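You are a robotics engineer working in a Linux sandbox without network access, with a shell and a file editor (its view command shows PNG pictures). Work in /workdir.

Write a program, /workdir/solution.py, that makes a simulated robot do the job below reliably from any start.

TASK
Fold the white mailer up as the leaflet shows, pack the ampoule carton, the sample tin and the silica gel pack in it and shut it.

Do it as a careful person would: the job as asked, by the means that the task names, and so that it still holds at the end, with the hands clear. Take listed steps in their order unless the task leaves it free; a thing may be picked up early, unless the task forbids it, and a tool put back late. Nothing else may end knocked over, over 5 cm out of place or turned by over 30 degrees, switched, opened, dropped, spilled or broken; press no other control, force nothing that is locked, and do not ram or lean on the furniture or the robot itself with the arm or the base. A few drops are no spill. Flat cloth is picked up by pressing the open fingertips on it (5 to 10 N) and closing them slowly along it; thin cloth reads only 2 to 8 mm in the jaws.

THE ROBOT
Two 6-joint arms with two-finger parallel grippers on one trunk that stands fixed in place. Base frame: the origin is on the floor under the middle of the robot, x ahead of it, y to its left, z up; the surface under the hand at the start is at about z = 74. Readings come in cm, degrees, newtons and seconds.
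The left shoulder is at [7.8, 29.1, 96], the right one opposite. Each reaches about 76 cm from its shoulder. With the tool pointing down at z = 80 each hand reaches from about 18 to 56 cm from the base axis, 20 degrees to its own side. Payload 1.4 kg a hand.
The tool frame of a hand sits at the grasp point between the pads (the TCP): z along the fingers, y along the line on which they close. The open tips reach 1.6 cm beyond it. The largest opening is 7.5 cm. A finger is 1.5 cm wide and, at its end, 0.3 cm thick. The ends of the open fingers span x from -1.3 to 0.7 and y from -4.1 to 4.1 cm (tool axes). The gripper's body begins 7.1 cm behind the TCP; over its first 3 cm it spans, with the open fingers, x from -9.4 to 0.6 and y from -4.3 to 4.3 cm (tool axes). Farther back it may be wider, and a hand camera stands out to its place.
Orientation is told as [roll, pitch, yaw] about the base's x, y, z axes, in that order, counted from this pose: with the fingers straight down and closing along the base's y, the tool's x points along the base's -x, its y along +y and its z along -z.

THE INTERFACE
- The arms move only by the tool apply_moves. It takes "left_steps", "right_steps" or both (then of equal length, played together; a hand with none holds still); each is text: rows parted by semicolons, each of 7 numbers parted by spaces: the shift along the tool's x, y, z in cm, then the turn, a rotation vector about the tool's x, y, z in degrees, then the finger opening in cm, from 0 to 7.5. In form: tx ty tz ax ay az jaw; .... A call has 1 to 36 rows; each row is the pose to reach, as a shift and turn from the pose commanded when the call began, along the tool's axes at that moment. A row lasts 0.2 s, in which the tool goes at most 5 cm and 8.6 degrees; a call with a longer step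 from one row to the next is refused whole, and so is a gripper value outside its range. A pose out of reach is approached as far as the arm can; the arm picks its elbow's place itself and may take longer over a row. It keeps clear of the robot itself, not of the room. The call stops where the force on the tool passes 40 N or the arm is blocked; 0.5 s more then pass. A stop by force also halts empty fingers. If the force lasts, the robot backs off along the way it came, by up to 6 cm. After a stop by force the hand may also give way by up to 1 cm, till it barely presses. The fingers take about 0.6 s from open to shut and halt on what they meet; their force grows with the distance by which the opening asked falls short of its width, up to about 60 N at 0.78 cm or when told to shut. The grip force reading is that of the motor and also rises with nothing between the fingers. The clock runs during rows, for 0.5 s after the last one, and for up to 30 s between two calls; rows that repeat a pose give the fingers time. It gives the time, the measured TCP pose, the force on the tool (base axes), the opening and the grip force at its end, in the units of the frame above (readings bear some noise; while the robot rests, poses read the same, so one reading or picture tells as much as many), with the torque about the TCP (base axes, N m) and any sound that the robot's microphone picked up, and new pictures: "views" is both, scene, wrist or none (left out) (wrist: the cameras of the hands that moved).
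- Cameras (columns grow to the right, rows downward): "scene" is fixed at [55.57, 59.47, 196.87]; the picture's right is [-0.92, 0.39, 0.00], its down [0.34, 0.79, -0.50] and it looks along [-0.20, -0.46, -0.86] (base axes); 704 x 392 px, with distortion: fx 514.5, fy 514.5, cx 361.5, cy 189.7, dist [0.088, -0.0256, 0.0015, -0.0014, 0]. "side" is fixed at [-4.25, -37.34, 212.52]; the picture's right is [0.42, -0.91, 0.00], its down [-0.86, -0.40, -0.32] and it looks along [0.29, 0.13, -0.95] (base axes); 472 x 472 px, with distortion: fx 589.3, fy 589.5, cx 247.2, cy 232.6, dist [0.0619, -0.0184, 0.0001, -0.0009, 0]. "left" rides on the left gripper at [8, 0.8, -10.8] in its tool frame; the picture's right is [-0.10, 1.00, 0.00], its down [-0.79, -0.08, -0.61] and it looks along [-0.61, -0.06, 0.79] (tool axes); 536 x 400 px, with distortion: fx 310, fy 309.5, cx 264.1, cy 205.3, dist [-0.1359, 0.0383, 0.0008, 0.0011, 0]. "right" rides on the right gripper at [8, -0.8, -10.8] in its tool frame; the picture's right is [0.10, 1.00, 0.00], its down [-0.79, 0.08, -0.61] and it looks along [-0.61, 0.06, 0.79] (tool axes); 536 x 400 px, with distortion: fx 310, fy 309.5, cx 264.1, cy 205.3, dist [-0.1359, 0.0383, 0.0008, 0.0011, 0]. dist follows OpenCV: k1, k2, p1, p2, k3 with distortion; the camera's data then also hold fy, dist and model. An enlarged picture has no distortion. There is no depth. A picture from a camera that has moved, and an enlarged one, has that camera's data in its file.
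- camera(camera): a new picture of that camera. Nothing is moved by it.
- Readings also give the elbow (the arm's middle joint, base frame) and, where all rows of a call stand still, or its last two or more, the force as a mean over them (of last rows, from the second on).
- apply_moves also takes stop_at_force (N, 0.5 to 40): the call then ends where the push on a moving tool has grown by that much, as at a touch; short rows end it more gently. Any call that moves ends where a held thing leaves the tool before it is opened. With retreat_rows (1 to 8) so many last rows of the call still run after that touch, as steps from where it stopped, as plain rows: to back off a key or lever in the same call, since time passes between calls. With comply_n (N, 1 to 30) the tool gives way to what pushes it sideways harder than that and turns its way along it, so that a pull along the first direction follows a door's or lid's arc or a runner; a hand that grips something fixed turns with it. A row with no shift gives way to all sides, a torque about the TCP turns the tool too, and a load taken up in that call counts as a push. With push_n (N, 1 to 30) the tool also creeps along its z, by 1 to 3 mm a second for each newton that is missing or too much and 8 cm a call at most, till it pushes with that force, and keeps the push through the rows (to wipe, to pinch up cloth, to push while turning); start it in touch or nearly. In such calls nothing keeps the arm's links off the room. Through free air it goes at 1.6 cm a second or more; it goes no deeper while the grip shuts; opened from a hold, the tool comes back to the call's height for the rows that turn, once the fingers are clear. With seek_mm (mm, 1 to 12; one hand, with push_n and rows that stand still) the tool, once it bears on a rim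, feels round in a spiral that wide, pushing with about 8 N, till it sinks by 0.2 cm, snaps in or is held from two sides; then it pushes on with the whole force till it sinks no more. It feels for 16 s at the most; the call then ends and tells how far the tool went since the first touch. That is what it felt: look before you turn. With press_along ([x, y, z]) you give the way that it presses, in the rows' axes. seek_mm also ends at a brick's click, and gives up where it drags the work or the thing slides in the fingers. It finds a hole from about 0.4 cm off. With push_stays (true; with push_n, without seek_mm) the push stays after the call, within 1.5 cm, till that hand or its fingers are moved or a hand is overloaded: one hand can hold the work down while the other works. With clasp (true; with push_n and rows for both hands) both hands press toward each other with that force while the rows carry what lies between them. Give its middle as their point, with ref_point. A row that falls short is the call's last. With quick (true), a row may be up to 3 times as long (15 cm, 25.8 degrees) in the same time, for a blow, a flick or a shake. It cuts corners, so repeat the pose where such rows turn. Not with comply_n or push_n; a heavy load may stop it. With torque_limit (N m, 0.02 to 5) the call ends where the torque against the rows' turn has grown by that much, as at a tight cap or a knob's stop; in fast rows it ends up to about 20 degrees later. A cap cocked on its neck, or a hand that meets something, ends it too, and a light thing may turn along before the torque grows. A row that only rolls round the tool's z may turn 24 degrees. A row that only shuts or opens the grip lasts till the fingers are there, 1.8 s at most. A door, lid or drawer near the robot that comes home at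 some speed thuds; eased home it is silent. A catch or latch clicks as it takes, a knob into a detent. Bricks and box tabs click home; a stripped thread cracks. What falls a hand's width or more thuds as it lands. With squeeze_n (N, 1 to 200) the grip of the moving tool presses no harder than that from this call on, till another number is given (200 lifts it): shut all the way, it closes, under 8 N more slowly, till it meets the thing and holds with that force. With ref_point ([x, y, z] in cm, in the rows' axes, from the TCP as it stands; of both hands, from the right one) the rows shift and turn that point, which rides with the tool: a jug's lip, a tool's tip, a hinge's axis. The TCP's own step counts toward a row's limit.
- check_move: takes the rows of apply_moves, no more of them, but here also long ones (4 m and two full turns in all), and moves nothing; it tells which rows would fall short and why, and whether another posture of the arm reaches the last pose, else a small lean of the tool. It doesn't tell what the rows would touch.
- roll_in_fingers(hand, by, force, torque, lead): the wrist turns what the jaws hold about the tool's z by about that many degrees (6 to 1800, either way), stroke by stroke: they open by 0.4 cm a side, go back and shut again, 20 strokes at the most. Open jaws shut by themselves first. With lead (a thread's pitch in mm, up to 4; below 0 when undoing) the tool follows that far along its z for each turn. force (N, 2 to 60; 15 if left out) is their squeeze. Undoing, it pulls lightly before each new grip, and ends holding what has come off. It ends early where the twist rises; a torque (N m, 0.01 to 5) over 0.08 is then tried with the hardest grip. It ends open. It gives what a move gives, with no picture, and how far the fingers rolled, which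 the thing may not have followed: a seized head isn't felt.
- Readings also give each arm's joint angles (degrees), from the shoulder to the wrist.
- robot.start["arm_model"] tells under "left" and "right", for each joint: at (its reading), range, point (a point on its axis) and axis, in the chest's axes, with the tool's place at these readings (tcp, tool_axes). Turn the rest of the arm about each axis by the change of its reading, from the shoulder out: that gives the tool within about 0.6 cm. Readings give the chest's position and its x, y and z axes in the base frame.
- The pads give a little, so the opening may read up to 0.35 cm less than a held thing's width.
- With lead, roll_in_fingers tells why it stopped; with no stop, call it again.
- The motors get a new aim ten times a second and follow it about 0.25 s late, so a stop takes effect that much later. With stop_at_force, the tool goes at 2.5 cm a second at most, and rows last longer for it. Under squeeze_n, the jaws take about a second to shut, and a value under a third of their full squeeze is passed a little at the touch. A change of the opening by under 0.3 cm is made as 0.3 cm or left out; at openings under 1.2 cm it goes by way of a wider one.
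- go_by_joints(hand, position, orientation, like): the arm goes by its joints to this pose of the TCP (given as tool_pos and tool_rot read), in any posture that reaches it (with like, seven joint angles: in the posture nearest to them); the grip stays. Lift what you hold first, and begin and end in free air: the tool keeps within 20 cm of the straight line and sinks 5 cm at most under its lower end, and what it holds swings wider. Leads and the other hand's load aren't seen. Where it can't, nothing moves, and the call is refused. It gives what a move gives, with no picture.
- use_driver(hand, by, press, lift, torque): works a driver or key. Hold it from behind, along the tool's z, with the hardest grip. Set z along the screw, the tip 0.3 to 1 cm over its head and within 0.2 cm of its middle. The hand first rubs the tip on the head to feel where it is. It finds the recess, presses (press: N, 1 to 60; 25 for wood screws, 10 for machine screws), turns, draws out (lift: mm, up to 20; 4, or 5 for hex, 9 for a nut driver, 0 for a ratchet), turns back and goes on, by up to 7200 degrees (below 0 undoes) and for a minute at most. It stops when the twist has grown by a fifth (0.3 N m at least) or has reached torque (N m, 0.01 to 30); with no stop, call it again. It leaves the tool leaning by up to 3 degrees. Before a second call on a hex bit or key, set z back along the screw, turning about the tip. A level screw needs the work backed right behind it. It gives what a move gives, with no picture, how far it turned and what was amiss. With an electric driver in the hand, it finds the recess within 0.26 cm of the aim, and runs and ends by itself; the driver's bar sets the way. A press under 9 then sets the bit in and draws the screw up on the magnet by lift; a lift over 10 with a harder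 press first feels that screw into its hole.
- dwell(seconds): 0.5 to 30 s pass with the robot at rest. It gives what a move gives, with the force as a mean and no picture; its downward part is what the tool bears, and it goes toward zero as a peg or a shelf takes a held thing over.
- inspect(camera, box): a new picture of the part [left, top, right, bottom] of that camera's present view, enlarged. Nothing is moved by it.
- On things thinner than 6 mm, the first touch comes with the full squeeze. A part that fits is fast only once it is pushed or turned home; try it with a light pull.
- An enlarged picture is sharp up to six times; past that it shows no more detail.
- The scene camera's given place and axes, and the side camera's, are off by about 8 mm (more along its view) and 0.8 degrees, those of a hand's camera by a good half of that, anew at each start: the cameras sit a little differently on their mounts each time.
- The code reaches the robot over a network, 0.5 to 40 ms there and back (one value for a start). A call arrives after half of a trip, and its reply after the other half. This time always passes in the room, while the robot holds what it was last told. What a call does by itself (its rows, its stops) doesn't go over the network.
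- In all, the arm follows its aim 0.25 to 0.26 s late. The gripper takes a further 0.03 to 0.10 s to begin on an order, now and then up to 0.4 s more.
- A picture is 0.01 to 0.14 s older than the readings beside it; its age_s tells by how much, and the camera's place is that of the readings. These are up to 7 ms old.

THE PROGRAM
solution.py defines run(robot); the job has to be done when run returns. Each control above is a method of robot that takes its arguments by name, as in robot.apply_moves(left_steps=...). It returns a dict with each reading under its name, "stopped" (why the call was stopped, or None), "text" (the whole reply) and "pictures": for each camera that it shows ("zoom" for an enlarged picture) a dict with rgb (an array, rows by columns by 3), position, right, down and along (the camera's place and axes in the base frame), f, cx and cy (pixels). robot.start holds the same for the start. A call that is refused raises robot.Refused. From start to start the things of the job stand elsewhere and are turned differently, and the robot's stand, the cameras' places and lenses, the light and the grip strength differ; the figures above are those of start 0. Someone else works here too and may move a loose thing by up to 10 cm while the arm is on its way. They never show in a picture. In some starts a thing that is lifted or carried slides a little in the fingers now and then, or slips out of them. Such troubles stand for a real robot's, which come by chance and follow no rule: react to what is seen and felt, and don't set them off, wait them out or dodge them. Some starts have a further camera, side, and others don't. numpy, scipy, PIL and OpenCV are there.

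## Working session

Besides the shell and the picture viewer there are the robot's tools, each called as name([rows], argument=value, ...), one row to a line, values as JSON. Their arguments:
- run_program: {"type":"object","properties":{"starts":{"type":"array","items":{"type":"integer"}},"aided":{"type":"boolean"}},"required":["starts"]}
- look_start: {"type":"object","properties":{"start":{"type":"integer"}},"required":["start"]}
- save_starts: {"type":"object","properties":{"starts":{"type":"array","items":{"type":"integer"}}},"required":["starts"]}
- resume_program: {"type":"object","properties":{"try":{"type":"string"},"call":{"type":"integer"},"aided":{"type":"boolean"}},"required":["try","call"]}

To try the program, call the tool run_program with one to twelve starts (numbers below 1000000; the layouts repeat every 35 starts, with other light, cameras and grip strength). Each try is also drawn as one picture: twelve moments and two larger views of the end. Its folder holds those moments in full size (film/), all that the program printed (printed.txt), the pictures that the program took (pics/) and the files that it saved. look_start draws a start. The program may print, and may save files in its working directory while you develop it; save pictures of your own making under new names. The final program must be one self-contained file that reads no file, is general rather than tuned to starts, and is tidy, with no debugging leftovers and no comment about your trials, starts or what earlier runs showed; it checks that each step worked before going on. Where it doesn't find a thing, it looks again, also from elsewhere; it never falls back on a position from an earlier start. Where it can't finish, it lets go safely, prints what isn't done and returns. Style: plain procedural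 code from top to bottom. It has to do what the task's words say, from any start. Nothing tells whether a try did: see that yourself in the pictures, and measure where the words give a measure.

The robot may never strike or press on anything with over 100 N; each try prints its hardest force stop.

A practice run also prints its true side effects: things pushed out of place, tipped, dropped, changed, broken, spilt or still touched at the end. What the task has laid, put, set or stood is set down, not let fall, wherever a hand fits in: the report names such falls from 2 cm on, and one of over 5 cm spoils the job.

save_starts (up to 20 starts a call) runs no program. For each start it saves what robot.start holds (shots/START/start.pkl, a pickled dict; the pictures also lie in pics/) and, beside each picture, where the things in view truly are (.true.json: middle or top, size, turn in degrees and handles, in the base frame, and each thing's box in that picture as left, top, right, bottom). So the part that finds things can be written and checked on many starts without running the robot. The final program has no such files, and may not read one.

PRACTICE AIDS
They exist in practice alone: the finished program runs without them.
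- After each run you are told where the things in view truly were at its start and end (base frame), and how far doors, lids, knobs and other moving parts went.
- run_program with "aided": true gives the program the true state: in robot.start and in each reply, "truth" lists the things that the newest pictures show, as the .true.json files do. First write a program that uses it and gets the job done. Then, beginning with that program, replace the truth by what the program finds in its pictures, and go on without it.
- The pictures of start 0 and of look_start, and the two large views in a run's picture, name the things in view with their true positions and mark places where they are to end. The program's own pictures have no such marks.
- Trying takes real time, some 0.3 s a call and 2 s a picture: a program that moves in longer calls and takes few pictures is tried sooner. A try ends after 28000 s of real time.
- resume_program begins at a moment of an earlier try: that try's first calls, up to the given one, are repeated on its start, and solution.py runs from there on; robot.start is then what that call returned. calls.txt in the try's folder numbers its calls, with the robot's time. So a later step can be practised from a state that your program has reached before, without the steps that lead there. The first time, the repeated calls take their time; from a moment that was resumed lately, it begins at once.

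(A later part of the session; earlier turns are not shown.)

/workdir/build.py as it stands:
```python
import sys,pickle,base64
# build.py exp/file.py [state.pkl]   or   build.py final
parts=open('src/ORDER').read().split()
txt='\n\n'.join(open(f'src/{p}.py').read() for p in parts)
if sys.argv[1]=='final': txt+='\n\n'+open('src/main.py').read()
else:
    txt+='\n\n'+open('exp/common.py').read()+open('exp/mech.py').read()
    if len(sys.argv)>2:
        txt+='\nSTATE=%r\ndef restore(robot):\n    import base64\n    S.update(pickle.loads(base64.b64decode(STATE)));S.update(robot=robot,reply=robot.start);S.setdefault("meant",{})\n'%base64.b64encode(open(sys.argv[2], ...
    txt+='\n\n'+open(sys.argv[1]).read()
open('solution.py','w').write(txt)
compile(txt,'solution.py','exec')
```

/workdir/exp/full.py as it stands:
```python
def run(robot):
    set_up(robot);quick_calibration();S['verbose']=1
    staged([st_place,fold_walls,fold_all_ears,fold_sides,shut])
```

```bash
cd /workdir && cat exp/common.py exp/mech.py
```

```text
import pickle, time
np.set_printoptions(precision=2, suppress=True, linewidth=160)
def truth(reply=None):
    return {t['name'].replace('white mailer ',''):t for t in (reply or S['reply']).get('truth',[])}
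def true_box(T):
    m=T['white mailer'];c=np.array(m['centre']);a0=m['yaw'];es=[0];ws=[20]
    for k,t in T.items():
        if 'outer wall' in k:
            d=np.array(t['pivot'])-c; sg=1 if 'right' in k else -1
            es.append(wrap(np.degrees(np.arctan2(sg*d[1],sg*d[0]))-a0));ws.append(d@d)
    return np.r_[c[:2],a0+np.average(es,weights=ws)]
def report(tag,cam=None):
    r=S['robot'].camera(camera='scene') if cam else S['reply']
    T=truth(r); m=T.get('white mailer',{})
    print('#',tag,'t',S['reply']['time'],m.get('centre'),m.get('yaw'),m.get('tilt'),{k:round(t['now']) for k,t in T.items() if abs(t.get('now',0))>0.6})
    return T
def extra():
    for l in S['reply']['text'].split('\n'):
        if not l.startswith(('left_','right_','time','chest','head','left joints','right joints')): print('   >>',l)
def save_state(name):
    pickle.dump({k:v for k,v in S.items() if k not in('robot','sightings','reply')},open(name+'.pkl','wb'))
def quick_calibration():
    S['box']=true_box(truth());S['lays']=[S['box'].copy()];S['sightings']=[]
    c=np.r_[S['box'][:2],TABLE]
    for hand,s in (('left',1),('right',-1)):
        other=HANDS[s>0]
        swing(other,[26,-s*28,92],from_rpy([0,0,0]))
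        for k,(roll,pitch,yaw,z) in enumerate([(0,0,-30,88),(20,-10,-70,82),(-20,-30,-40,80),(-10,15,-80,84),(10,10,10,81),(15,-25,20,84)]):
            R=from_rpy([s*roll,pitch,s*yaw]);d=R@np.array([-.35,0,.93]);cam=R@np.array([8,0,-12.4])
            p=c-cam-d*(74-z-cam[2])/d[2];p[2]=z;p[0]=max(p[0],26)
            try: swing(hand,p,R,7.5,views='wrist')
            except Trouble as e: log(e);continue
            sh=shot_of(hand,S['reply']['pictures'][hand]);sh['tips']=fingertips_in(sh)
            ok=sight_blank(sh,[40,40,30,20,20,12,8,5,3,3,3])
            if ok:S['sightings'].append(sh)
            else: print('not sighted',hand,k)
    swing('right',[26,-28,92],from_rpy([0,0,0]))
    sh=look('scene')
    if sight_blank(sh,[12,12,8,5,3,3]):S['sightings'].append(sh)
    b=S['box'].copy();calibrate();S['boxoff']=S['box']-b
    log('true',b,'fit',S['box'],np.array([s['misfit'] for s in S['sightings']]),[s.get('tips') is not None for s in S['sightings']])
    for k,v in S['error'].items():log(k,v)
def angs(*names):
    T=truth(); m=T.get('white mailer',{})
    return [T[n]['now'] if n in T else None for n in names],m.get('centre'),m.get('yaw'),m.get('tilt')
def resync(hand):
    p,r=read_pose(hand);S['reply']=S['robot'].go_by_joints(hand=hand,position=[float(v) for v in p],orientation=[float(v) for v in to_rpy(r)]);S['aim'][hand]=(p,r);S['meant'].pop(hand,None)
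def rebox(cam='scene'):
    T=truth(S['robot'].camera(camera=cam));S['box']=true_box(T)+S.get('boxoff',0);return S['box']
def drag(goal,N=5,span=10.5):
    b=S['box'];da=wrap(goal[2]-b[2]);c0=np.r_[b[:2],TABLE+.28];c1=np.r_[goal[:2],TABLE+.28]
    R={h:from_rpy([0,-12,-s*20]) for h,s in(('left',1),('right',-1))}
    def at(t,dz): return {h:(c0+t*(c1-c0)+turn(Z,da*(t-.5))@Y*s*span+dz*Z,R[h],0) for h,s in(('left',1),('right',-1))}
    def go(L,**k): return move({h:[p[h] for p in L] for h in HANDS},**k)
    go([at(0,8),at(0,.8)]);go([at(0,-.1)],step=.3)
    p0={h:tip_pose(h)[0] for h in HANDS}
    go([at(t,-.1) for t in np.r_[0,0,np.linspace(0,1,7),1,1]],step=.7,push_n=N,press_along=[float(v) for v in S['aim']['left'][1].T@-Z])
    p1={h:tip_pose(h)[0] for h in HANDS};F=[S['reply'][h+'_contact_force'] for h in HANDS]
    go([at(1,4)])
    for h in HANDS:resync(h)
    ang=lambda p:np.degrees(np.arctan2(*(p['left']-p['right'])[1::-1]))
    b=b.copy();rebox()
    log('drag want',goal-b,'got',S['box']-b,'tips',(p1['left']+p1['right']-p0['left']-p0['right'])[:2]/2,ang(p1)-ang(p0),F)
def zoom(tag,c=(0,2,4),r=20,cams=('scene','side')):
    ims=[]
    for cam in cams:
        key='cam_'+cam
        if key not in S: S[key]=look(cam)
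        sh=S[key];P=W(*c);u=project(sh,P)[0];k=r*sh['f'][0]/np.linalg.norm(P-sh['pose'][0])
        h,w=sh['rgb'].shape[:2]
        rep=S['robot'].inspect(camera=cam,box=[int(max(0,u[0]-k)),int(max(0,u[1]-k)),int(min(w,u[0]+k)),int(min(h,u[1]+k))])
        im=rep['pictures']['zoom']['rgb'];ims.append(cv2.resize(im,(int(500*im.shape[1]/im.shape[0]),500),interpolation=cv2.INTER_AREA))
    cv2.imwrite('z_%s.png'%tag,np.hstack(ims)[...,::-1])
def see_box(hand):
    from scipy.optimize import least_squares
    sh=look(hand)
    if not sight_blank(sh,[30,20,12,8,5,3,3]): print('no sight');return
    u,ins=project(sh,OUTLINE,sh['sighted']);P=OUTLINE[ins]
    f=lambda b:(project(sh,P@box_frame(b)[1].T+box_frame(b)[0])[0]-u[ins]).ravel()
    r=least_squares(f,S['box']);print('seen',hand,r.x,'rms',np.sqrt(np.mean(r.fun**2)));return r.x
def show(tag,*names):
    a=angs(*names);print('  ',tag,*[x for h in HANDS for x in(h[0],B(tip_pose(h)[0]).round(1),(np.array(S['reply'][h+'_contact_force'])@box_frame()[1]).round().astype(int))],*['-' if v is None else round(v) for v in a[0]],'|',*(a[1] or [])[:2],a[2],a[3] or '')
def guarded(f):
    def run(robot):
        restore(robot);S['strict']=True
        try: f()
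        except Trouble as e:
            import traceback;print([(x.name,x.lineno) for x in traceback.extract_tb(e.__traceback__)],e);show('end');report('end','side');zoom('end',(0,0,4),22)
    return run
def mark(name): save_state(name);print('saved',name,'t',S['reply']['time'])
def peek(hand,tag,c,r):
    sh=look(hand);P=W(*c);u=project(sh,P)[0];k=r*sh['f'][0]/np.linalg.norm(P-sh['pose'][0]);h,w=sh['rgb'].shape[:2]
    rep=S['robot'].inspect(camera=hand,box=[int(max(0,u[0]-k)),int(max(0,u[1]-k)),int(min(w,u[0]+k)),int(min(h,u[1]+k))])
    cv2.imwrite('z_%s.png'%tag,rep['pictures']['zoom']['rgb'][...,::-1])
TNAMES={'front wall':'front','back wall':'back','lid':'lid','tuck flap':'tuck'}
for w,c in(('left','L'),('right','R')):TNAMES.update({w+' outer wall':'wall '+c,w+' wall top':'top '+c,w+' inner wall':'inner '+c,w+' front ear':'front ear '+c,w+' back ear':'back ear '+c,w+' lid wing':'wing '+c})
def abbr(k): return {'wall':'O','wing':'W','top':'T','inner':'I'}.get(k[:-2],''.join(w[0] for w in k[:-2].split()))+k[-1] if k[-1] in 'LR' else k[0].upper() if k in('front','back') else k[0]
import inspect
real_survey=survey;real_look=look
def look(name,box=None):
    r=S['robot'].camera(camera=name) if box is None else S['robot'].inspect(camera=name,box=[int(v) for v in box])
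    S.setdefault('T',{}).update(truth(r));sh=shot_of(name,r['pictures'][name if box is None else 'zoom']);S.setdefault('took',[]).append(sh)
    return sh
def log(*a): print(*a,file=open('detail.txt','a'))
def survey(ranges=None):
    S['T']={};S['took']=[];old=S['box'].copy();olda=dict(S['angles']);S['nsnap']=S.get('nsnap',0)+1;who=[f.function for f in inspect.stack()[1:4]];who='/'.join([w for w in who if w not in('take_stock','until','<lambda>','staged')][:2]);ok=False
    try: real_survey(ranges);ok=True
    finally:
        T=S['T'];seen={TNAMES[k]:t['now'] for k,t in T.items() if k in TNAMES};tb=true_box(T)+S.get('boxoff',0) if 'white mailer' in T else S['box']
        pickle.dump(dict(tag=who,shots=[{k:v for k,v in s.items() if k not in('white','hidden')} for s in S['took']],box=tb,old=old,olda=olda,ranges=ranges,ang={**S['angles'],**seen},seen=list(seen),error=S['error'],arm=S['arm'],tints=S['tints'],
            q={h:read_joints(h) for h in HANDS},jaw={h:S['reply'][h+'_width'] for h in HANDS}),open('snap%02d.pkl'%S['nsnap'],'wb'))
        e=S['box']-tb;e[2]=wrap(e[2]);A=S['angles'];f=S.get('fit',dict(found={0:0},seen={0:0}))
        bad=['%s%d(true %d)'%(abbr(k),round(A[k]),round(v)) for k,v in seen.items() if abs(A[k]-v)>(9 if k[:3] in('top','inn','win') else 5)]
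        line=('%d %s t%.0f'%(S['nsnap'],who,S['reply']['time']),S['box'].round(1),'%d/%d'%(sum(f['found'].values()),sum(f['seen'].values())),' '.join('%s%d'%(abbr(k),round(A[k])) for k in (ranges or {}) if len(ranges)<8),*(['ERR',e.round(1)] if np.abs(e/(.3,.3,1.2)).max()>1 else []),*bad,'' if ok else 'FAILED')
        log(*line,{abbr(k):round(v) for k,v in seen.items() if abs(v)>2},T.get('white mailer',{}).get('tilt'))
        if not ok or bad or 'ERR' in line[4:5] or S.get('verbose') and inspect.stack()[1].function=='take_stock':print(*line)
def staged(stages):
    try:
        for f in stages:f();S.pop('took',0);save_state(f.__name__);log('saved',f.__name__,S['reply']['time'])
        print('DONE seated',S['seated'],'t',S['reply']['time'])
    except Trouble as e:
        import traceback;print([(x.name,x.lineno) for x in traceback.extract_tb(e.__traceback__)][1:],e)
def dev_tints():
    S['tints']={};S['scene']=look('scene')
    for sh in [S['scene']]+[look(h) for h in HANDS]:
        im=cv2.GaussianBlur(sh['rgb'].astype('f4'),(0,0),.8)+6;c=np.log(im[...,2]/im[...,0]);o,a=box_frame();P=np.array([[x,y,CARD] for x in np.arange(-30,30,.7) for y in np.arange(-20,35,.7)]);u,ins=project(sh,P@a.T+o);on=panel_at(P)>=0
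        v=sample(c,u);br=sample(sh['rgb'][...,0],u)>100;S['tints'][sh['name']]=(np.percentile(v[ins&~on&br],30),np.median(v[ins&on&br]))
def st_place():
    for h,s in(('left',1),('right',-1)):swing(h,[32,14*s,88],from_rpy([0,-12,-20*s]),0)
    goal=np.array([38.3,0,-85.5])
    for k in range(8):
        d=goal-S['box'];d[2]=wrap(d[2])
        if np.abs(d/[.6,1,3]).max()<1:break
        d=d*(1.35,1.35,1.9)+np.sign(d)*(.4,.3,2)*(np.abs(d/[.6,1,3])>.5);d=d/max(1,np.abs(d/[7,7,30]).max());drag(S['box']+d,4)
    for s in(-1,1):park(s)
    dev_tints();take_stock()
real_send=send
def send(rows,**k):
    try: return real_send(rows,**k)
    except Trouble as e:
        log('TROUBLE t',S['reply']['time'],[(f.function,f.lineno) for f in inspect.stack()[1:5]],[l[:300] for l in S['reply']['text'].split('\n') if 'out of reach' in l or 'stopped' in l],{h:(B(tip_pose(h)[0]).round(1),force(h)) for h in HANDS});raise
```

```bash
cd /workdir && python3 build.py exp/full.py && wc -l solution.py
```

```text
1605 solution.py
```

run_program(starts=[40,28,75,16], aided=true)

```text
start 40: the program ran to its end; ended at 587 s after 439 calls; force stops 0; side effects: none; picture: runs/090_start40/film.png
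truly, at the start (base frame, cm): white mailer middle [35.9, -1.3, 74.1], turned -77.0 degrees; ampoule carton middle [27.2, 26.9, 74.8], turned 8.0 degrees; white mailer inside top [36.3, -1.3, 74.3], turned -77.0 degrees; sample tin middle [35.2, 38.1, 74.8], turned -43.0 degrees; silica gel pack middle [27.6, -31.3, 74.8], turned 17.0 degrees; white mailer left inner wall middle [31.5, 17.9, 74.1], turned to 0.0 degrees (shut 90.0, open 0.0); white mailer front wall middle [27.0, -3.4, 74.1], turned to 0.0 degrees (shut 90.0, open 0.0); white mailer right front ear middle [29.7, -14.7, 74.1], turned to -0.0 degrees (shut 90.0, open 0.0); white mailer left wall top middle [32.3, 14.4, 74.1], turned to 0.0 degrees (shut 90.0, open 0.0); white mailer right outer wall middle [38.7, -13.6, 74.1], turned to -0.0 degrees (shut 90.0, open 0.0); white mailer left outer wall middle [33.1, 10.9, 74.1], turned to -0.0 degrees (shut 90.0, open 0.0); white mailer right wall top middle [39.5, -17.1, 74.1], turned to 0.0 degrees (shut 90.0, open 0.0); white mailer left back ear middle [42.1, 12.0, 74.1], turned to 0.0 degrees (shut 90.0, open 0.0); white mailer right inner wall middle [40.3, -20.6, 74.1], turned to 0.0 degrees (shut 90.0, open 0.0); white mailer back wall middle [44.8, 0.7, 74.1], turned to -0.0 degrees (shut 90.0, open 0.0); white mailer right back ear middle [47.3, -10.7, 74.1], turned to 0.0 degrees (shut 90.0, open 0.0)
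truly, at the end (base frame, cm): white mailer middle [34.0, 0.6, 74.1], turned -88.0 degrees; ampoule carton middle [27.2, 26.9, 74.8], turned 8.0 degrees; white mailer inside top [34.4, 0.6, 74.3], turned -88.0 degrees; sample tin middle [35.2, 38.1, 74.8], turned -43.0 degrees; silica gel pack middle [27.6, -31.3, 74.8], turned 17.0 degrees; white mailer left lid wing middle [38.0, 11.2, 86.4], turned to 21.7 degrees (shut 90.0, open 0.0); white mailer right lid wing middle [39.5, -9.8, 86.4], turned to 6.9 degrees (shut 90.0, open 0.0); white mailer left wall top middle [33.6, 9.6, 80.7], turned to 86.9 degrees (shut 90.0, open 0.0); white mailer right wall top middle [34.4, -8.4, 80.7], turned to 83.8 degrees (shut 90.0, open 0.0); white mailer left front ear middle [30.4, 9.4, 77.3], turned to 89.5 degrees (shut 90.0, open 0.0); white mailer left outer wall middle [33.6, 9.9, 77.4], turned to 89.6 degrees (shut 90.0, open 0.0); white mailer right front ear middle [31.2, -8.6, 77.3], turned to 89.5 degrees (shut 90.0, open 0.0); white mailer right outer wall middle [34.4, -8.8, 77.4], turned to 89.6 degrees (shut 90.0, open 0.0); white mailer left inner wall middle [33.7, 9.2, 77.5], turned to 92.5 degrees (shut 90.0, open 0.0); white mailer right inner wall middle [34.4, -8.0, 77.5], turned to 95.6 degrees (shut 90.0, open 0.0); white mailer left back ear middle [36.9, 9.7, 77.2], turned to 89.5 degrees (shut 90.0, open 0.0)
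truly, parts that move: white mailer left inner wall turns from 90 (shut) to 0 (open) degrees: 0 at the start, -0.1 to 109.8 on the way, 92.5 at the end; white mailer front wall turns from 90 (shut) to 0 (open) degrees: 0 at the start, 0 to 159.9 on the way, 90.3 at the end; white mailer right front ear turns from 90 (shut) to 0 (open) degrees: -0 at the start, -73.4 to 155.8 on the way, 89.5 at the end; white mailer left wall top turns from 90 (shut) to 0 (open) degrees: 0 at the start, 0 to 99.4 on the way, 86.9 at the end; white mailer right outer wall turns from 90 (shut) to 0 (open) degrees: -0 at the start, -0 to 90.4 on the way, 89.6 at the end; white mailer left outer wall turns from 90 (shut) to 0 (open) degrees: -0 at the start, -0.2 to 90.4 on the way, 89.6 at the end; white mailer right wall top turns from 90 (shut) to 0 (open) degrees: 0 at the start, 0 to 97.5 on the way, 83.8 at the end; white mailer left back ear turns from 90 (shut) to 0 (open) degrees: 0 at the start, -78.8 to 150.6 on the way, 89.5 at the end
not sighted left 4
1 st_place t58 [ 38.5   0.2 -88. ] 767/841  
4 fold_walls t94 [ 38.6   0.2 -87.9] 777/843 WL29 
7 fold_walls t126 [ 38.7  -0.2 -90.2] 760/829 F16 
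10 fold_walls t173 [ 39.3  -0.9 -95.8] 611/738 B88 l-33 beL-29 beR-42 
14 fold_walls t210 [  40.5   -0.7 -102.1] 582/733 F87 feL-35 feR-35 
17 fold_all_ears t263 [  40.5   -0.6 -102.1] 554/751 F81 B81 feL80 beL78 
20 fold_all_ears t319 [  40.5   -0.6 -101.9] 520/758 F78 B72 feR79 beR80 
23 fold_all_ears t358 [  40.3   -0.5 -103.3] 477/717 F88 B80 
28 fold_sides t426 [  40.7    1.5 -102.9] 421/743 OR87 IR97 ERR [0.  0.3 0.3] 
29 pinch/raise_side t429 [  41.     1.3 -101.8] 339/585  ERR [0.3 0.1 1.3] 
32 raise_side/fold_side t450 [  40.7    0.7 -103.7] 244/455 OL90 OR85(true 90) 
33 fold_sides t483 [  40.8    0.7 -103.7] 440/723 OL87 IL97 TR73(true 82) 
34 pinch/hold_tray t486 [  40.8    0.7 -103.6] 280/517  beL82(true 90) 
35 hold_tray/shut_lid t493 [ 35.    0.2 -88.4] 330/633  ERR [ 0.   0.4 -0.2] beL83(true 90) feR83(true 90) 
36 stand_lid/shut_lid t506 [ 35.    0.3 -87.3] 308/539 l-14 beL82(true 90) TR73(true 82) 
shutting the lid: the right wing did not fold
37 shut t529 [  30.7   -0.1 -114.2] 317/694 l35 WR172(true 5) TR72(true 82) l35(true 5) 
38 pinch/hold_tray t532 [  30.7    0.1 -114.3] 263/554  ERR [0.  0.3 0.6] WR172(true 5) l36(true 5) beL82(true 90) TR71(true 82) 
39 hold_tray/shut_lid t540 [ 34.6   0.1 -89.4] 275/673  ERR [-0.1  0.4 -1.1] feL84(true 90) beL80(true 90) WR172(true 5) l35(true 4) TR71(true 82) 
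40 stand_lid/shut_lid t545 [ 34.7   0.1 -88.4] 333/611 l9 ERR [-0.1  0.3 -0.1] feL82(true 90) WR172(true 5) beL80(true 90) TR71(true 82) 
shutting the lid: the right wing did not fold
41 shut t568 [  30.1   -0.2 -117.3] 362/686 l32 WR172(true 7) TL75(true 87) TR70(true 84) feL82(true 90) beR82(true 90) l32(true 5) 
42 pinch/hold_tray t571 [  30.2   -0.  -117.4] 253/480  ERR [0.  0.3 0.3] WR172(true 7) TL75(true 87) feL81(true 90) l31(true 5) beL81(true 90) TR69(true 84) 
43 hold_tray/shut_lid t578 [ 35.   0. -88.] 253/480  feL81(true 90) TL75(true 87) beL81(true 90) WR172(true 7) l31(true 4) feR83(true 90) FAILED
shutting the lid: the mailer is not where it was and cannot be made out
44 shut t587 [ 34.7   0.2 -87.5] 418/802 l9 WR172(true 7) TL74(true 87) TR69(true 84) feL80(true 90) feR81(true 90) beL81(true 90) 
[('shut', 1457), ('until', 1426)] shutting the lid did not succeed

start 28: the program ran to its end; ended at 643 s after 447 calls; force stops 0; side effects: none; picture: runs/090_start28/film.png
truly, at the start (base frame, cm): white mailer middle [31.4, 2.5, 74.1], turned -76.0 degrees; ampoule carton middle [46.4, 31.9, 74.8], turned 29.0 degrees; white mailer inside top [31.8, 2.6, 74.3], turned -76.0 degrees; sample tin middle [26.0, 43.7, 74.8], turned 58.0 degrees; silica gel pack middle [29.6, -37.2, 74.8], turned -76.0 degrees; white mailer front wall middle [22.6, 0.3, 74.1], turned to 0.0 degrees (shut 90.0, open 0.0); white mailer right front ear middle [25.4, -10.9, 74.1], turned to -0.0 degrees (shut 90.0, open 0.0); white mailer right outer wall middle [34.4, -9.8, 74.1], turned to -0.0 degrees (shut 90.0, open 0.0); white mailer right wall top middle [35.3, -13.2, 74.1], turned to 0.0 degrees (shut 90.0, open 0.0); white mailer left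 inner wall middle [26.8, 21.6, 74.1], turned to 0.0 degrees (shut 90.0, open 0.0); white mailer back wall middle [40.3, 4.7, 74.1], turned to -0.0 degrees (shut 90.0, open 0.0); white mailer left wall top middle [27.6, 18.2, 74.1], turned to 0.0 degrees (shut 90.0, open 0.0); white mailer left front ear middle [19.9, 11.7, 74.1], turned to -0.0 degrees (shut 90.0, open 0.0); white mailer right back ear middle [42.9, -6.7, 74.1], turned to 0.0 degrees (shut 90.0, open 0.0); white mailer left outer wall middle [28.5, 14.7, 74.1], turned to -0.0 degrees (shut 90.0, open 0.0); white mailer right inner wall middle [36.1, -16.7, 74.1], turned to 0.0 degrees (shut 90.0, open 0.0)
truly, at the end (base frame, cm): white mailer middle [35.0, 1.9, 74.1], turned -94.0 degrees; ampoule carton middle [46.4, 31.9, 74.8], turned 29.0 degrees; sample tin middle [26.0, 43.7, 74.8], turned 58.0 degrees; silica gel pack middle [29.6, -37.2, 74.8], turned -76.0 degrees; white mailer right wall top middle [34.5, -7.1, 80.7], turned to 81.6 degrees (shut 90.0, open 0.0); white mailer left wall top middle [35.6, 10.9, 80.7], turned to 82.4 degrees (shut 90.0, open 0.0); white mailer left front ear middle [32.3, 11.1, 77.3], turned to 89.5 degrees (shut 90.0, open 0.0); white mailer right outer wall middle [34.4, -7.5, 77.4], turned to 89.6 degrees (shut 90.0, open 0.0); white mailer left outer wall middle [35.6, 11.2, 77.4], turned to 89.6 degrees (shut 90.0, open 0.0); white mailer left lid wing middle [35.6, 10.0, 78.0], turned to 90.2 degrees (shut 90.0, open 0.0); white mailer right inner wall middle [34.5, -6.8, 77.6], turned to 97.7 degrees (shut 90.0, open 0.0); white mailer left inner wall middle [35.6, 10.5, 77.5], turned to 96.9 degrees (shut 90.0, open 0.0); white mailer right lid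 wing middle [34.6, -5.8, 78.1], turned to 103.1 degrees (shut 90.0, open 0.0); white mailer right back ear middle [37.7, -7.3, 77.2], turned to 89.5 degrees (shut 90.0, open 0.0); white mailer left back ear middle [38.8, 10.7, 77.2], turned to 89.5 degrees (shut 90.0, open 0.0); white mailer lid middle [35.1, 1.9, 80.4], turned to 91.1 degrees (shut 90.0, open 0.0)
truly, parts that move: white mailer front wall turns from 90 (shut) to 0 (open) degrees: 0 at the start, 0 to 160.8 on the way, 89.2 at the end; white mailer right front ear turns from 90 (shut) to 0 (open) degrees: -0 at the start, -76.2 to 154.8 on the way, 89.5 at the end; white mailer right outer wall turns from 90 (shut) to 0 (open) degrees: -0 at the start, -0 to 90.4 on the way, 89.6 at the end; white mailer right wall top turns from 90 (shut) to 0 (open) degrees: 0 at the start, 0 to 98.1 on the way, 81.6 at the end; white mailer left inner wall turns from 90 (shut) to 0 (open) degrees: 0 at the start, -0.1 to 99.7 on the way, 96.9 at the end; white mailer back wall turns from 90 (shut) to 0 (open) degrees: -0 at the start, -0.4 to 162.1 on the way, 91.2 at the end; white mailer left wall top turns from 90 (shut) to 0 (open) degrees: 0 at the start, 0 to 99.6 on the way, 82.4 at the end; white mailer left front ear turns from 90 (shut) to 0 (open) degrees: -0 at the start, -76.2 to 154.1 on the way, 89.5 at the end
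1 st_place t63 [ 37.9   0.2 -86.1] 849/932  
4 fold_walls t100 [ 38.    0.2 -86.2] 841/930 WL29 
7 fold_walls t133 [ 38.6  -0.4 -89.7] 814/910 F16 
10 fold_walls t181 [ 39.2  -1.2 -95.4] 703/810 B89 l-33 beL-26 beR-42 
14 fold_walls t220 [  40.5   -0.9 -102.2] 674/826 F88 feL-36 feR-36 
17 fold_all_ears t274 [  40.5   -0.9 -102.2] 699/913 F81 B82 feL82 beL77 
20 fold_all_ears t332 [  40.4   -0.8 -102.2] 607/890 F77 B75 feR76 beR78 feR76(true 81) 
23 fold_all_ears t373 [  40.1   -0.7 -104.1] 629/866 F89 B84 
28 fold_sides t438 [  40.7    1.3 -102. ] 592/935 OR88 IR97 
31 raise_side/fold_side t455 [  40.3    1.  -102.5] 286/571 OL9 ERR [-0.1  0.4  0.2] 
33 fold_sides t489 [  40.1    0.  -102.9] 570/919 OL89 IL97 feL84(true 90) beR84(true 90) 
34 pinch/hold_tray t492 [  40.1   -0.  -102.8] 442/666  feL81(true 90) beL82(true 90) 
35 hold_tray/shut_lid t500 [ 34.8   0.1 -88.2] 281/591  feL80(true 90) beL80(true 90) 
36 stand_lid/shut_lid t513 [ 34.9   0.2 -86.9] 263/452 l-10 feL79(true 90) beL79(true 90) beR83(true 90) 
shutting the lid: the right wing did not fold
37 shut t537 [  30.9   -0.  -112.2] 526/905 l31 WR172(true 4) beR82(true 90) feL81(true 90) l31(true 0) 
38 pinch/hold_tray t540 [  30.9   -0.1 -112.2] 358/611  WR172(true 4) feL80(true 90) l28(true 0) beL80(true 90) 
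39 hold_tray/shut_lid t548 [ 34.7   0.3 -89.3] 269/590  ERR [-0.2  0.1 -1.4] feL80(true 90) beL79(true 90) WR171(true 4) l30(true 0) 
40 stand_lid/shut_lid t554 [ 34.8   0.2 -87.9] 268/514 l3 feL80(true 90) WR171(true 4) beL78(true 90) 
41 shut_lid/shut t571 [ 34.9   0.5 -87.8] 375/564 l2 TR72(true 82) beR81(true 90) 
42 shut_lid/shut t589 [ 34.8   0.6 -88.3] 387/541 WL90 TR70(true 82) beR81(true 90) 
43 shut_lid/shut t603 [ 34.7   0.8 -87.8] 416/579 t125 TR68(true 82) beR81(true 90) 
44 shut_lid/shut t617 [ 35.7   0.8 -86.4] 349/616 WR117 l0(true 5) beR81(true 90) TR66(true 82) WR117(true 129) 
45 shut t642 [ 35.1   1.  -93.6] 671/1003 l87 TR67(true 82) feL80(true 90) beR81(true 90) 
DONE seated {1: True, -1: True} t 642.4

start 75: the program ran to its end; ended at 564 s after 401 calls; force stops 1, the hardest at 40 N; side effects: none; picture: runs/090_start75/film.png
truly, at the start (base frame, cm): white mailer middle [35.9, -1.4, 74.1], turned -77.0 degrees; ampoule carton middle [27.2, 26.9, 74.8], turned 8.0 degrees; white mailer inside top [36.3, -1.3, 74.3], turned -77.0 degrees; sample tin middle [35.2, 38.1, 74.8], turned -43.0 degrees; silica gel pack middle [27.6, -31.3, 74.8], turned 17.0 degrees; white mailer left inner wall middle [31.5, 17.9, 74.1], turned to 0.0 degrees (shut 90.0, open 0.0); white mailer left wall top middle [32.3, 14.4, 74.1], turned to 0.0 degrees (shut 90.0, open 0.0); white mailer front wall middle [27.0, -3.4, 74.1], turned to 0.0 degrees (shut 90.0, open 0.0); white mailer left outer wall middle [33.1, 10.9, 74.1], turned to -0.0 degrees (shut 90.0, open 0.0); white mailer left back ear middle [42.1, 12.0, 74.1], turned to 0.0 degrees (shut 90.0, open 0.0); white mailer right front ear middle [29.7, -14.7, 74.1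], turned to -0.0 degrees (shut 90.0, open 0.0); white mailer left front ear middle [24.5, 8.0, 74.1], turned to -0.0 degrees (shut 90.0, open 0.0); white mailer right outer wall middle [38.7, -13.6, 74.1], turned to -0.0 degrees (shut 90.0, open 0.0); white mailer left lid wing middle [51.3, 13.0, 74.1], turned to 0.0 degrees (shut 90.0, open 0.0); white mailer right wall top middle [39.5, -17.1, 74.1], turned to 0.0 degrees (shut 90.0, open 0.0); white mailer right inner wall middle [40.3, -20.6, 74.1], turned to 0.0 degrees (shut 90.0, open 0.0)
truly, at the end (base frame, cm): white mailer middle [30.5, -0.9, 74.1], turned -116.0 degrees; ampoule carton middle [27.2, 26.9, 74.8], turned 8.0 degrees; white mailer inside top [30.9, -1.0, 74.3], turned -116.0 degrees; sample tin middle [35.2, 38.1, 74.8], turned -43.0 degrees; silica gel pack middle [27.6, -31.3, 74.8], turned 17.0 degrees; white mailer right lid wing middle [30.4, -12.6, 86.4], turned to 5.3 degrees (shut 90.0, open 0.0); white mailer right wall top middle [26.6, -9.0, 80.7], turned to 82.0 degrees (shut 90.0, open 0.0); white mailer left lid wing middle [38.9, 6.7, 86.3], turned to 24.1 degrees (shut 90.0, open 0.0); white mailer left wall top middle [34.5, 7.3, 80.7], turned to 83.7 degrees (shut 90.0, open 0.0); white mailer right back ear middle [29.5, -10.4, 77.2], turned to 89.5 degrees (shut 90.0, open 0.0); white mailer tuck flap middle [34.4, -2.8, 94.9], turned to -0.3 degrees (shut 90.0, open 0.0); white mailer lid middle [35.2, -3.1, 86.4], turned to 4.8 degrees (shut 90.0, open 0.0); white mailer left front ear middle [31.5, 8.7, 77.2], turned to 89.5 degrees (shut 90.0, open 0.0); white mailer right outer wall middle [26.5, -9.3, 77.4], turned to 89.6 degrees (shut 90.0, open 0.0); white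 mailer right inner wall middle [26.8, -8.6, 77.5], turned to 97.3 degrees (shut 90.0, open 0.0); white mailer left outer wall middle [34.6, 7.6, 77.4], turned to 89.6 degrees (shut 90.0, open 0.0)
truly, parts that move: white mailer left inner wall turns from 90 (shut) to 0 (open) degrees: 0 at the start, -0.1 to 107.7 on the way, 95.6 at the end; white mailer left wall top turns from 90 (shut) to 0 (open) degrees: 0 at the start, 0 to 99.4 on the way, 83.7 at the end; white mailer front wall turns from 90 (shut) to 0 (open) degrees: 0 at the start, 0 to 160.5 on the way, 90.4 at the end; white mailer left outer wall turns from 90 (shut) to 0 (open) degrees: -0 at the start, -0.1 to 90.4 on the way, 89.6 at the end; white mailer left back ear turns from 90 (shut) to 0 (open) degrees: 0 at the start, -78.8 to 149.8 on the way, 89.5 at the end; white mailer right front ear turns from 90 (shut) to 0 (open) degrees: -0 at the start, -75.2 to 157.5 on the way, 89.5 at the end; white mailer left front ear turns from 90 (shut) to 0 (open) degrees: -0 at the start, -75.2 to 152.9 on the way, 89.5 at the end; white mailer right outer wall turns from 90 (shut) to 0 (open) degrees: -0 at the start, -0 to 91.3 on the way, 89.6 at the end
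1 st_place t50 [ 38.    0.1 -86.7] 797/933  
4 fold_walls t86 [ 38.3   0.2 -86.7] 785/920 WL29 
7 fold_walls t119 [ 38.4  -0.4 -89.2] 772/899 F16 
10 fold_walls t167 [ 39.   -1.  -94.6] 610/764 B88 l-32 beL-29 beR-42 
14 fold_walls t205 [ 40.   -0.8 -99.5] 627/806 F88 feL-37 feR-35 
17 fold_all_ears t260 [ 40.   -0.7 -99.6] 555/801 F81 B82 feL80 beL77 
20 fold_all_ears t317 [ 40.   -0.7 -99.5] 525/800 F78 B74 feR79 beR80 
23 fold_all_ears t357 [  39.6   -0.5 -101. ] 493/741 F88 B83 
25 raise_side/fold_side t364 [  39.5   -0.4 -100.5] 312/563  ERR [-0.2  0.3  0.1] 
folding the right side: stopped in row 6 (right hand): the force on the tool passed its limit at 40 N (the readings are from after the stop); the commanded pose is now the measured one
27 fold_sides t394 [ 39.6   0.5 -98.8] 535/807 OR8 IR2 
31 raise_side/fold_side t420 [ 38.9   1.2 -98. ] 325/615 OR89 feR90(true 96) beR90(true 96) 
32 fold_sides t464 [ 39.4   1.9 -98.9] 435/731 OR87 IR97 
37 fold_sides t515 [  39.1    0.6 -100.1] 371/679 OL86 IL97 
39 hold_tray/shut_lid t526 [ 34.9   0.1 -87.6] 247/595  feL81(true 90) beL83(true 90) 
40 stand_lid/shut_lid t539 [ 35.1   0.3 -87. ] 213/498 l-11 feL80(true 90) beL81(true 90) 
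shutting the lid: the right wing did not fold
41 shut t562 [ 35.1   0.3 -87. ] 213/498 l-7 ERR [ 4.3  0.7 28.8] WR172(true 5) TL73(true 84) l-7(true 5) feL80(true 90) FAILED
[('shut', 1457), ('until', 1424), ('take_stock', 687), ('survey', 1566), ('survey', 966)] the mailer is not where it was and cannot be made out

start 16: the program ran to its end; ended at 40 s after 22 calls; force stops 0; side effects: none; picture: runs/090_start16/film.png
truly, at the start (base frame, cm): white mailer middle [30.8, 1.6, 74.1], turned -105.0 degrees; ampoule carton middle [38.5, 41.9, 74.8], turned -137.0 degrees; white mailer inside top [31.2, 1.5, 74.3], turned -105.0 degrees; sample tin middle [28.8, 34.2, 74.8], turned 52.0 degrees; silica gel pack middle [27.1, -41.6, 74.8], turned -128.0 degrees; white mailer right outer wall middle [27.6, -10.6, 74.1], turned to -0.0 degrees (shut 90.0, open 0.0); white mailer right wall top middle [26.7, -14.1, 74.1], turned to 0.0 degrees (shut 90.0, open 0.0); white mailer right front ear middle [19.1, -7.4, 74.1], turned to -0.0 degrees (shut 90.0, open 0.0); white mailer left inner wall middle [35.8, 20.7, 74.1], turned to 0.0 degrees (shut 90.0, open 0.0); white mailer right back ear middle [36.6, -11.9, 74.1], turned to 0.0 degrees (shut 90.0, open 0.0); white mailer left wall top middle [34.9, 17.3, 74.1], turned to 0.0 degrees (shut 90.0, open 0.0); white mailer right inner wall middle [25.8, -17.5, 74.1], turned to 0.0 degrees (shut 90.0, open 0.0); white mailer front wall middle [22.0, 3.9, 74.1], turned to 0.0 degrees (shut 90.0, open 0.0); white mailer back wall middle [39.7, -0.7, 74.1], turned to -0.0 degrees (shut 90.0, open 0.0); white mailer left outer wall middle [34.0, 13.8, 74.1], turned to -0.0 degrees (shut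 90.0, open 0.0); white mailer left front ear middle [25.0, 15.1, 74.1], turned to -0.0 degrees (shut 90.0, open 0.0)
truly, at the end (base frame, cm): white mailer middle [30.8, 1.6, 74.1], turned -105.0 degrees; ampoule carton middle [38.5, 41.9, 74.8], turned -137.0 degrees; white mailer inside top [31.2, 1.5, 74.3], turned -105.0 degrees; sample tin middle [28.8, 34.2, 74.8], turned 52.0 degrees; silica gel pack middle [27.1, -41.6, 74.8], turned -128.0 degrees; white mailer left outer wall middle [34.0, 13.8, 74.1], turned to -0.0 degrees (shut 90.0, open 0.0); white mailer right outer wall middle [27.6, -10.6, 74.1], turned to -0.0 degrees (shut 90.0, open 0.0); white mailer left wall top middle [34.9, 17.3, 74.1], turned to 0.0 degrees (shut 90.0, open 0.0); white mailer right wall top middle [26.7, -14.1, 74.1], turned to 0.0 degrees (shut 90.0, open 0.0); white mailer left front ear middle [25.0, 15.1, 74.1], turned to -0.0 degrees (shut 90.0, open 0.0); white mailer right back ear middle [36.6, -11.9, 74.1], turned to 0.0 degrees (shut 90.0, open 0.0); white mailer left inner wall middle [35.8, 20.7, 74.1], turned to 0.0 degrees (shut 90.0, open 0.0); white mailer right inner wall middle [25.8, -17.5, 74.1], turned to 0.0 degrees (shut 90.0, open 0.0); white mailer right front ear middle [19.1, -7.4, 74.1], turned to -0.0 degrees (shut 90.0, open 0.0); white mailer left back ear middle [42.5, 10.6, 74.1], turned to 0.0 degrees (shut 90.0, open 0.0); white mailer front wall middle [22.0, 3.9, 74.1], turned to 0.0 degrees (shut 90.0, open 0.0)
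truly, parts that move: white mailer right outer wall turns from 90 (shut) to 0 (open) degrees: -0 at the start, -0 to -0 on the way, -0 at the end; white mailer right wall top turns from 90 (shut) to 0 (open) degrees: 0 at the start, 0 to 0 on the way, 0 at the end; white mailer right front ear turns from 90 (shut) to 0 (open) degrees: -0 at the start, -0 to -0 on the way, -0 at the end; white mailer left inner wall turns from 90 (shut) to 0 (open) degrees: 0 at the start, 0 to 0 on the way, 0 at the end; white mailer right back ear turns from 90 (shut) to 0 (open) degrees: 0 at the start, 0 to 0 on the way, 0 at the end; white mailer left wall top turns from 90 (shut) to 0 (open) degrees: 0 at the start, 0 to 0 on the way, 0 at the end; white mailer right inner wall turns from 90 (shut) to 0 (open) degrees: 0 at the start, 0 to 0 on the way, 0 at the end; white mailer front wall turns from 90 (shut) to 0 (open) degrees: 0 at the start, 0 to 0 on the way, 0 at the end
[('st_place', 1593), ('drag', 1514), ('go', 1513), ('move', 319), ('send', 1598), ('send', 276)] the right hand fell short of its pose
```

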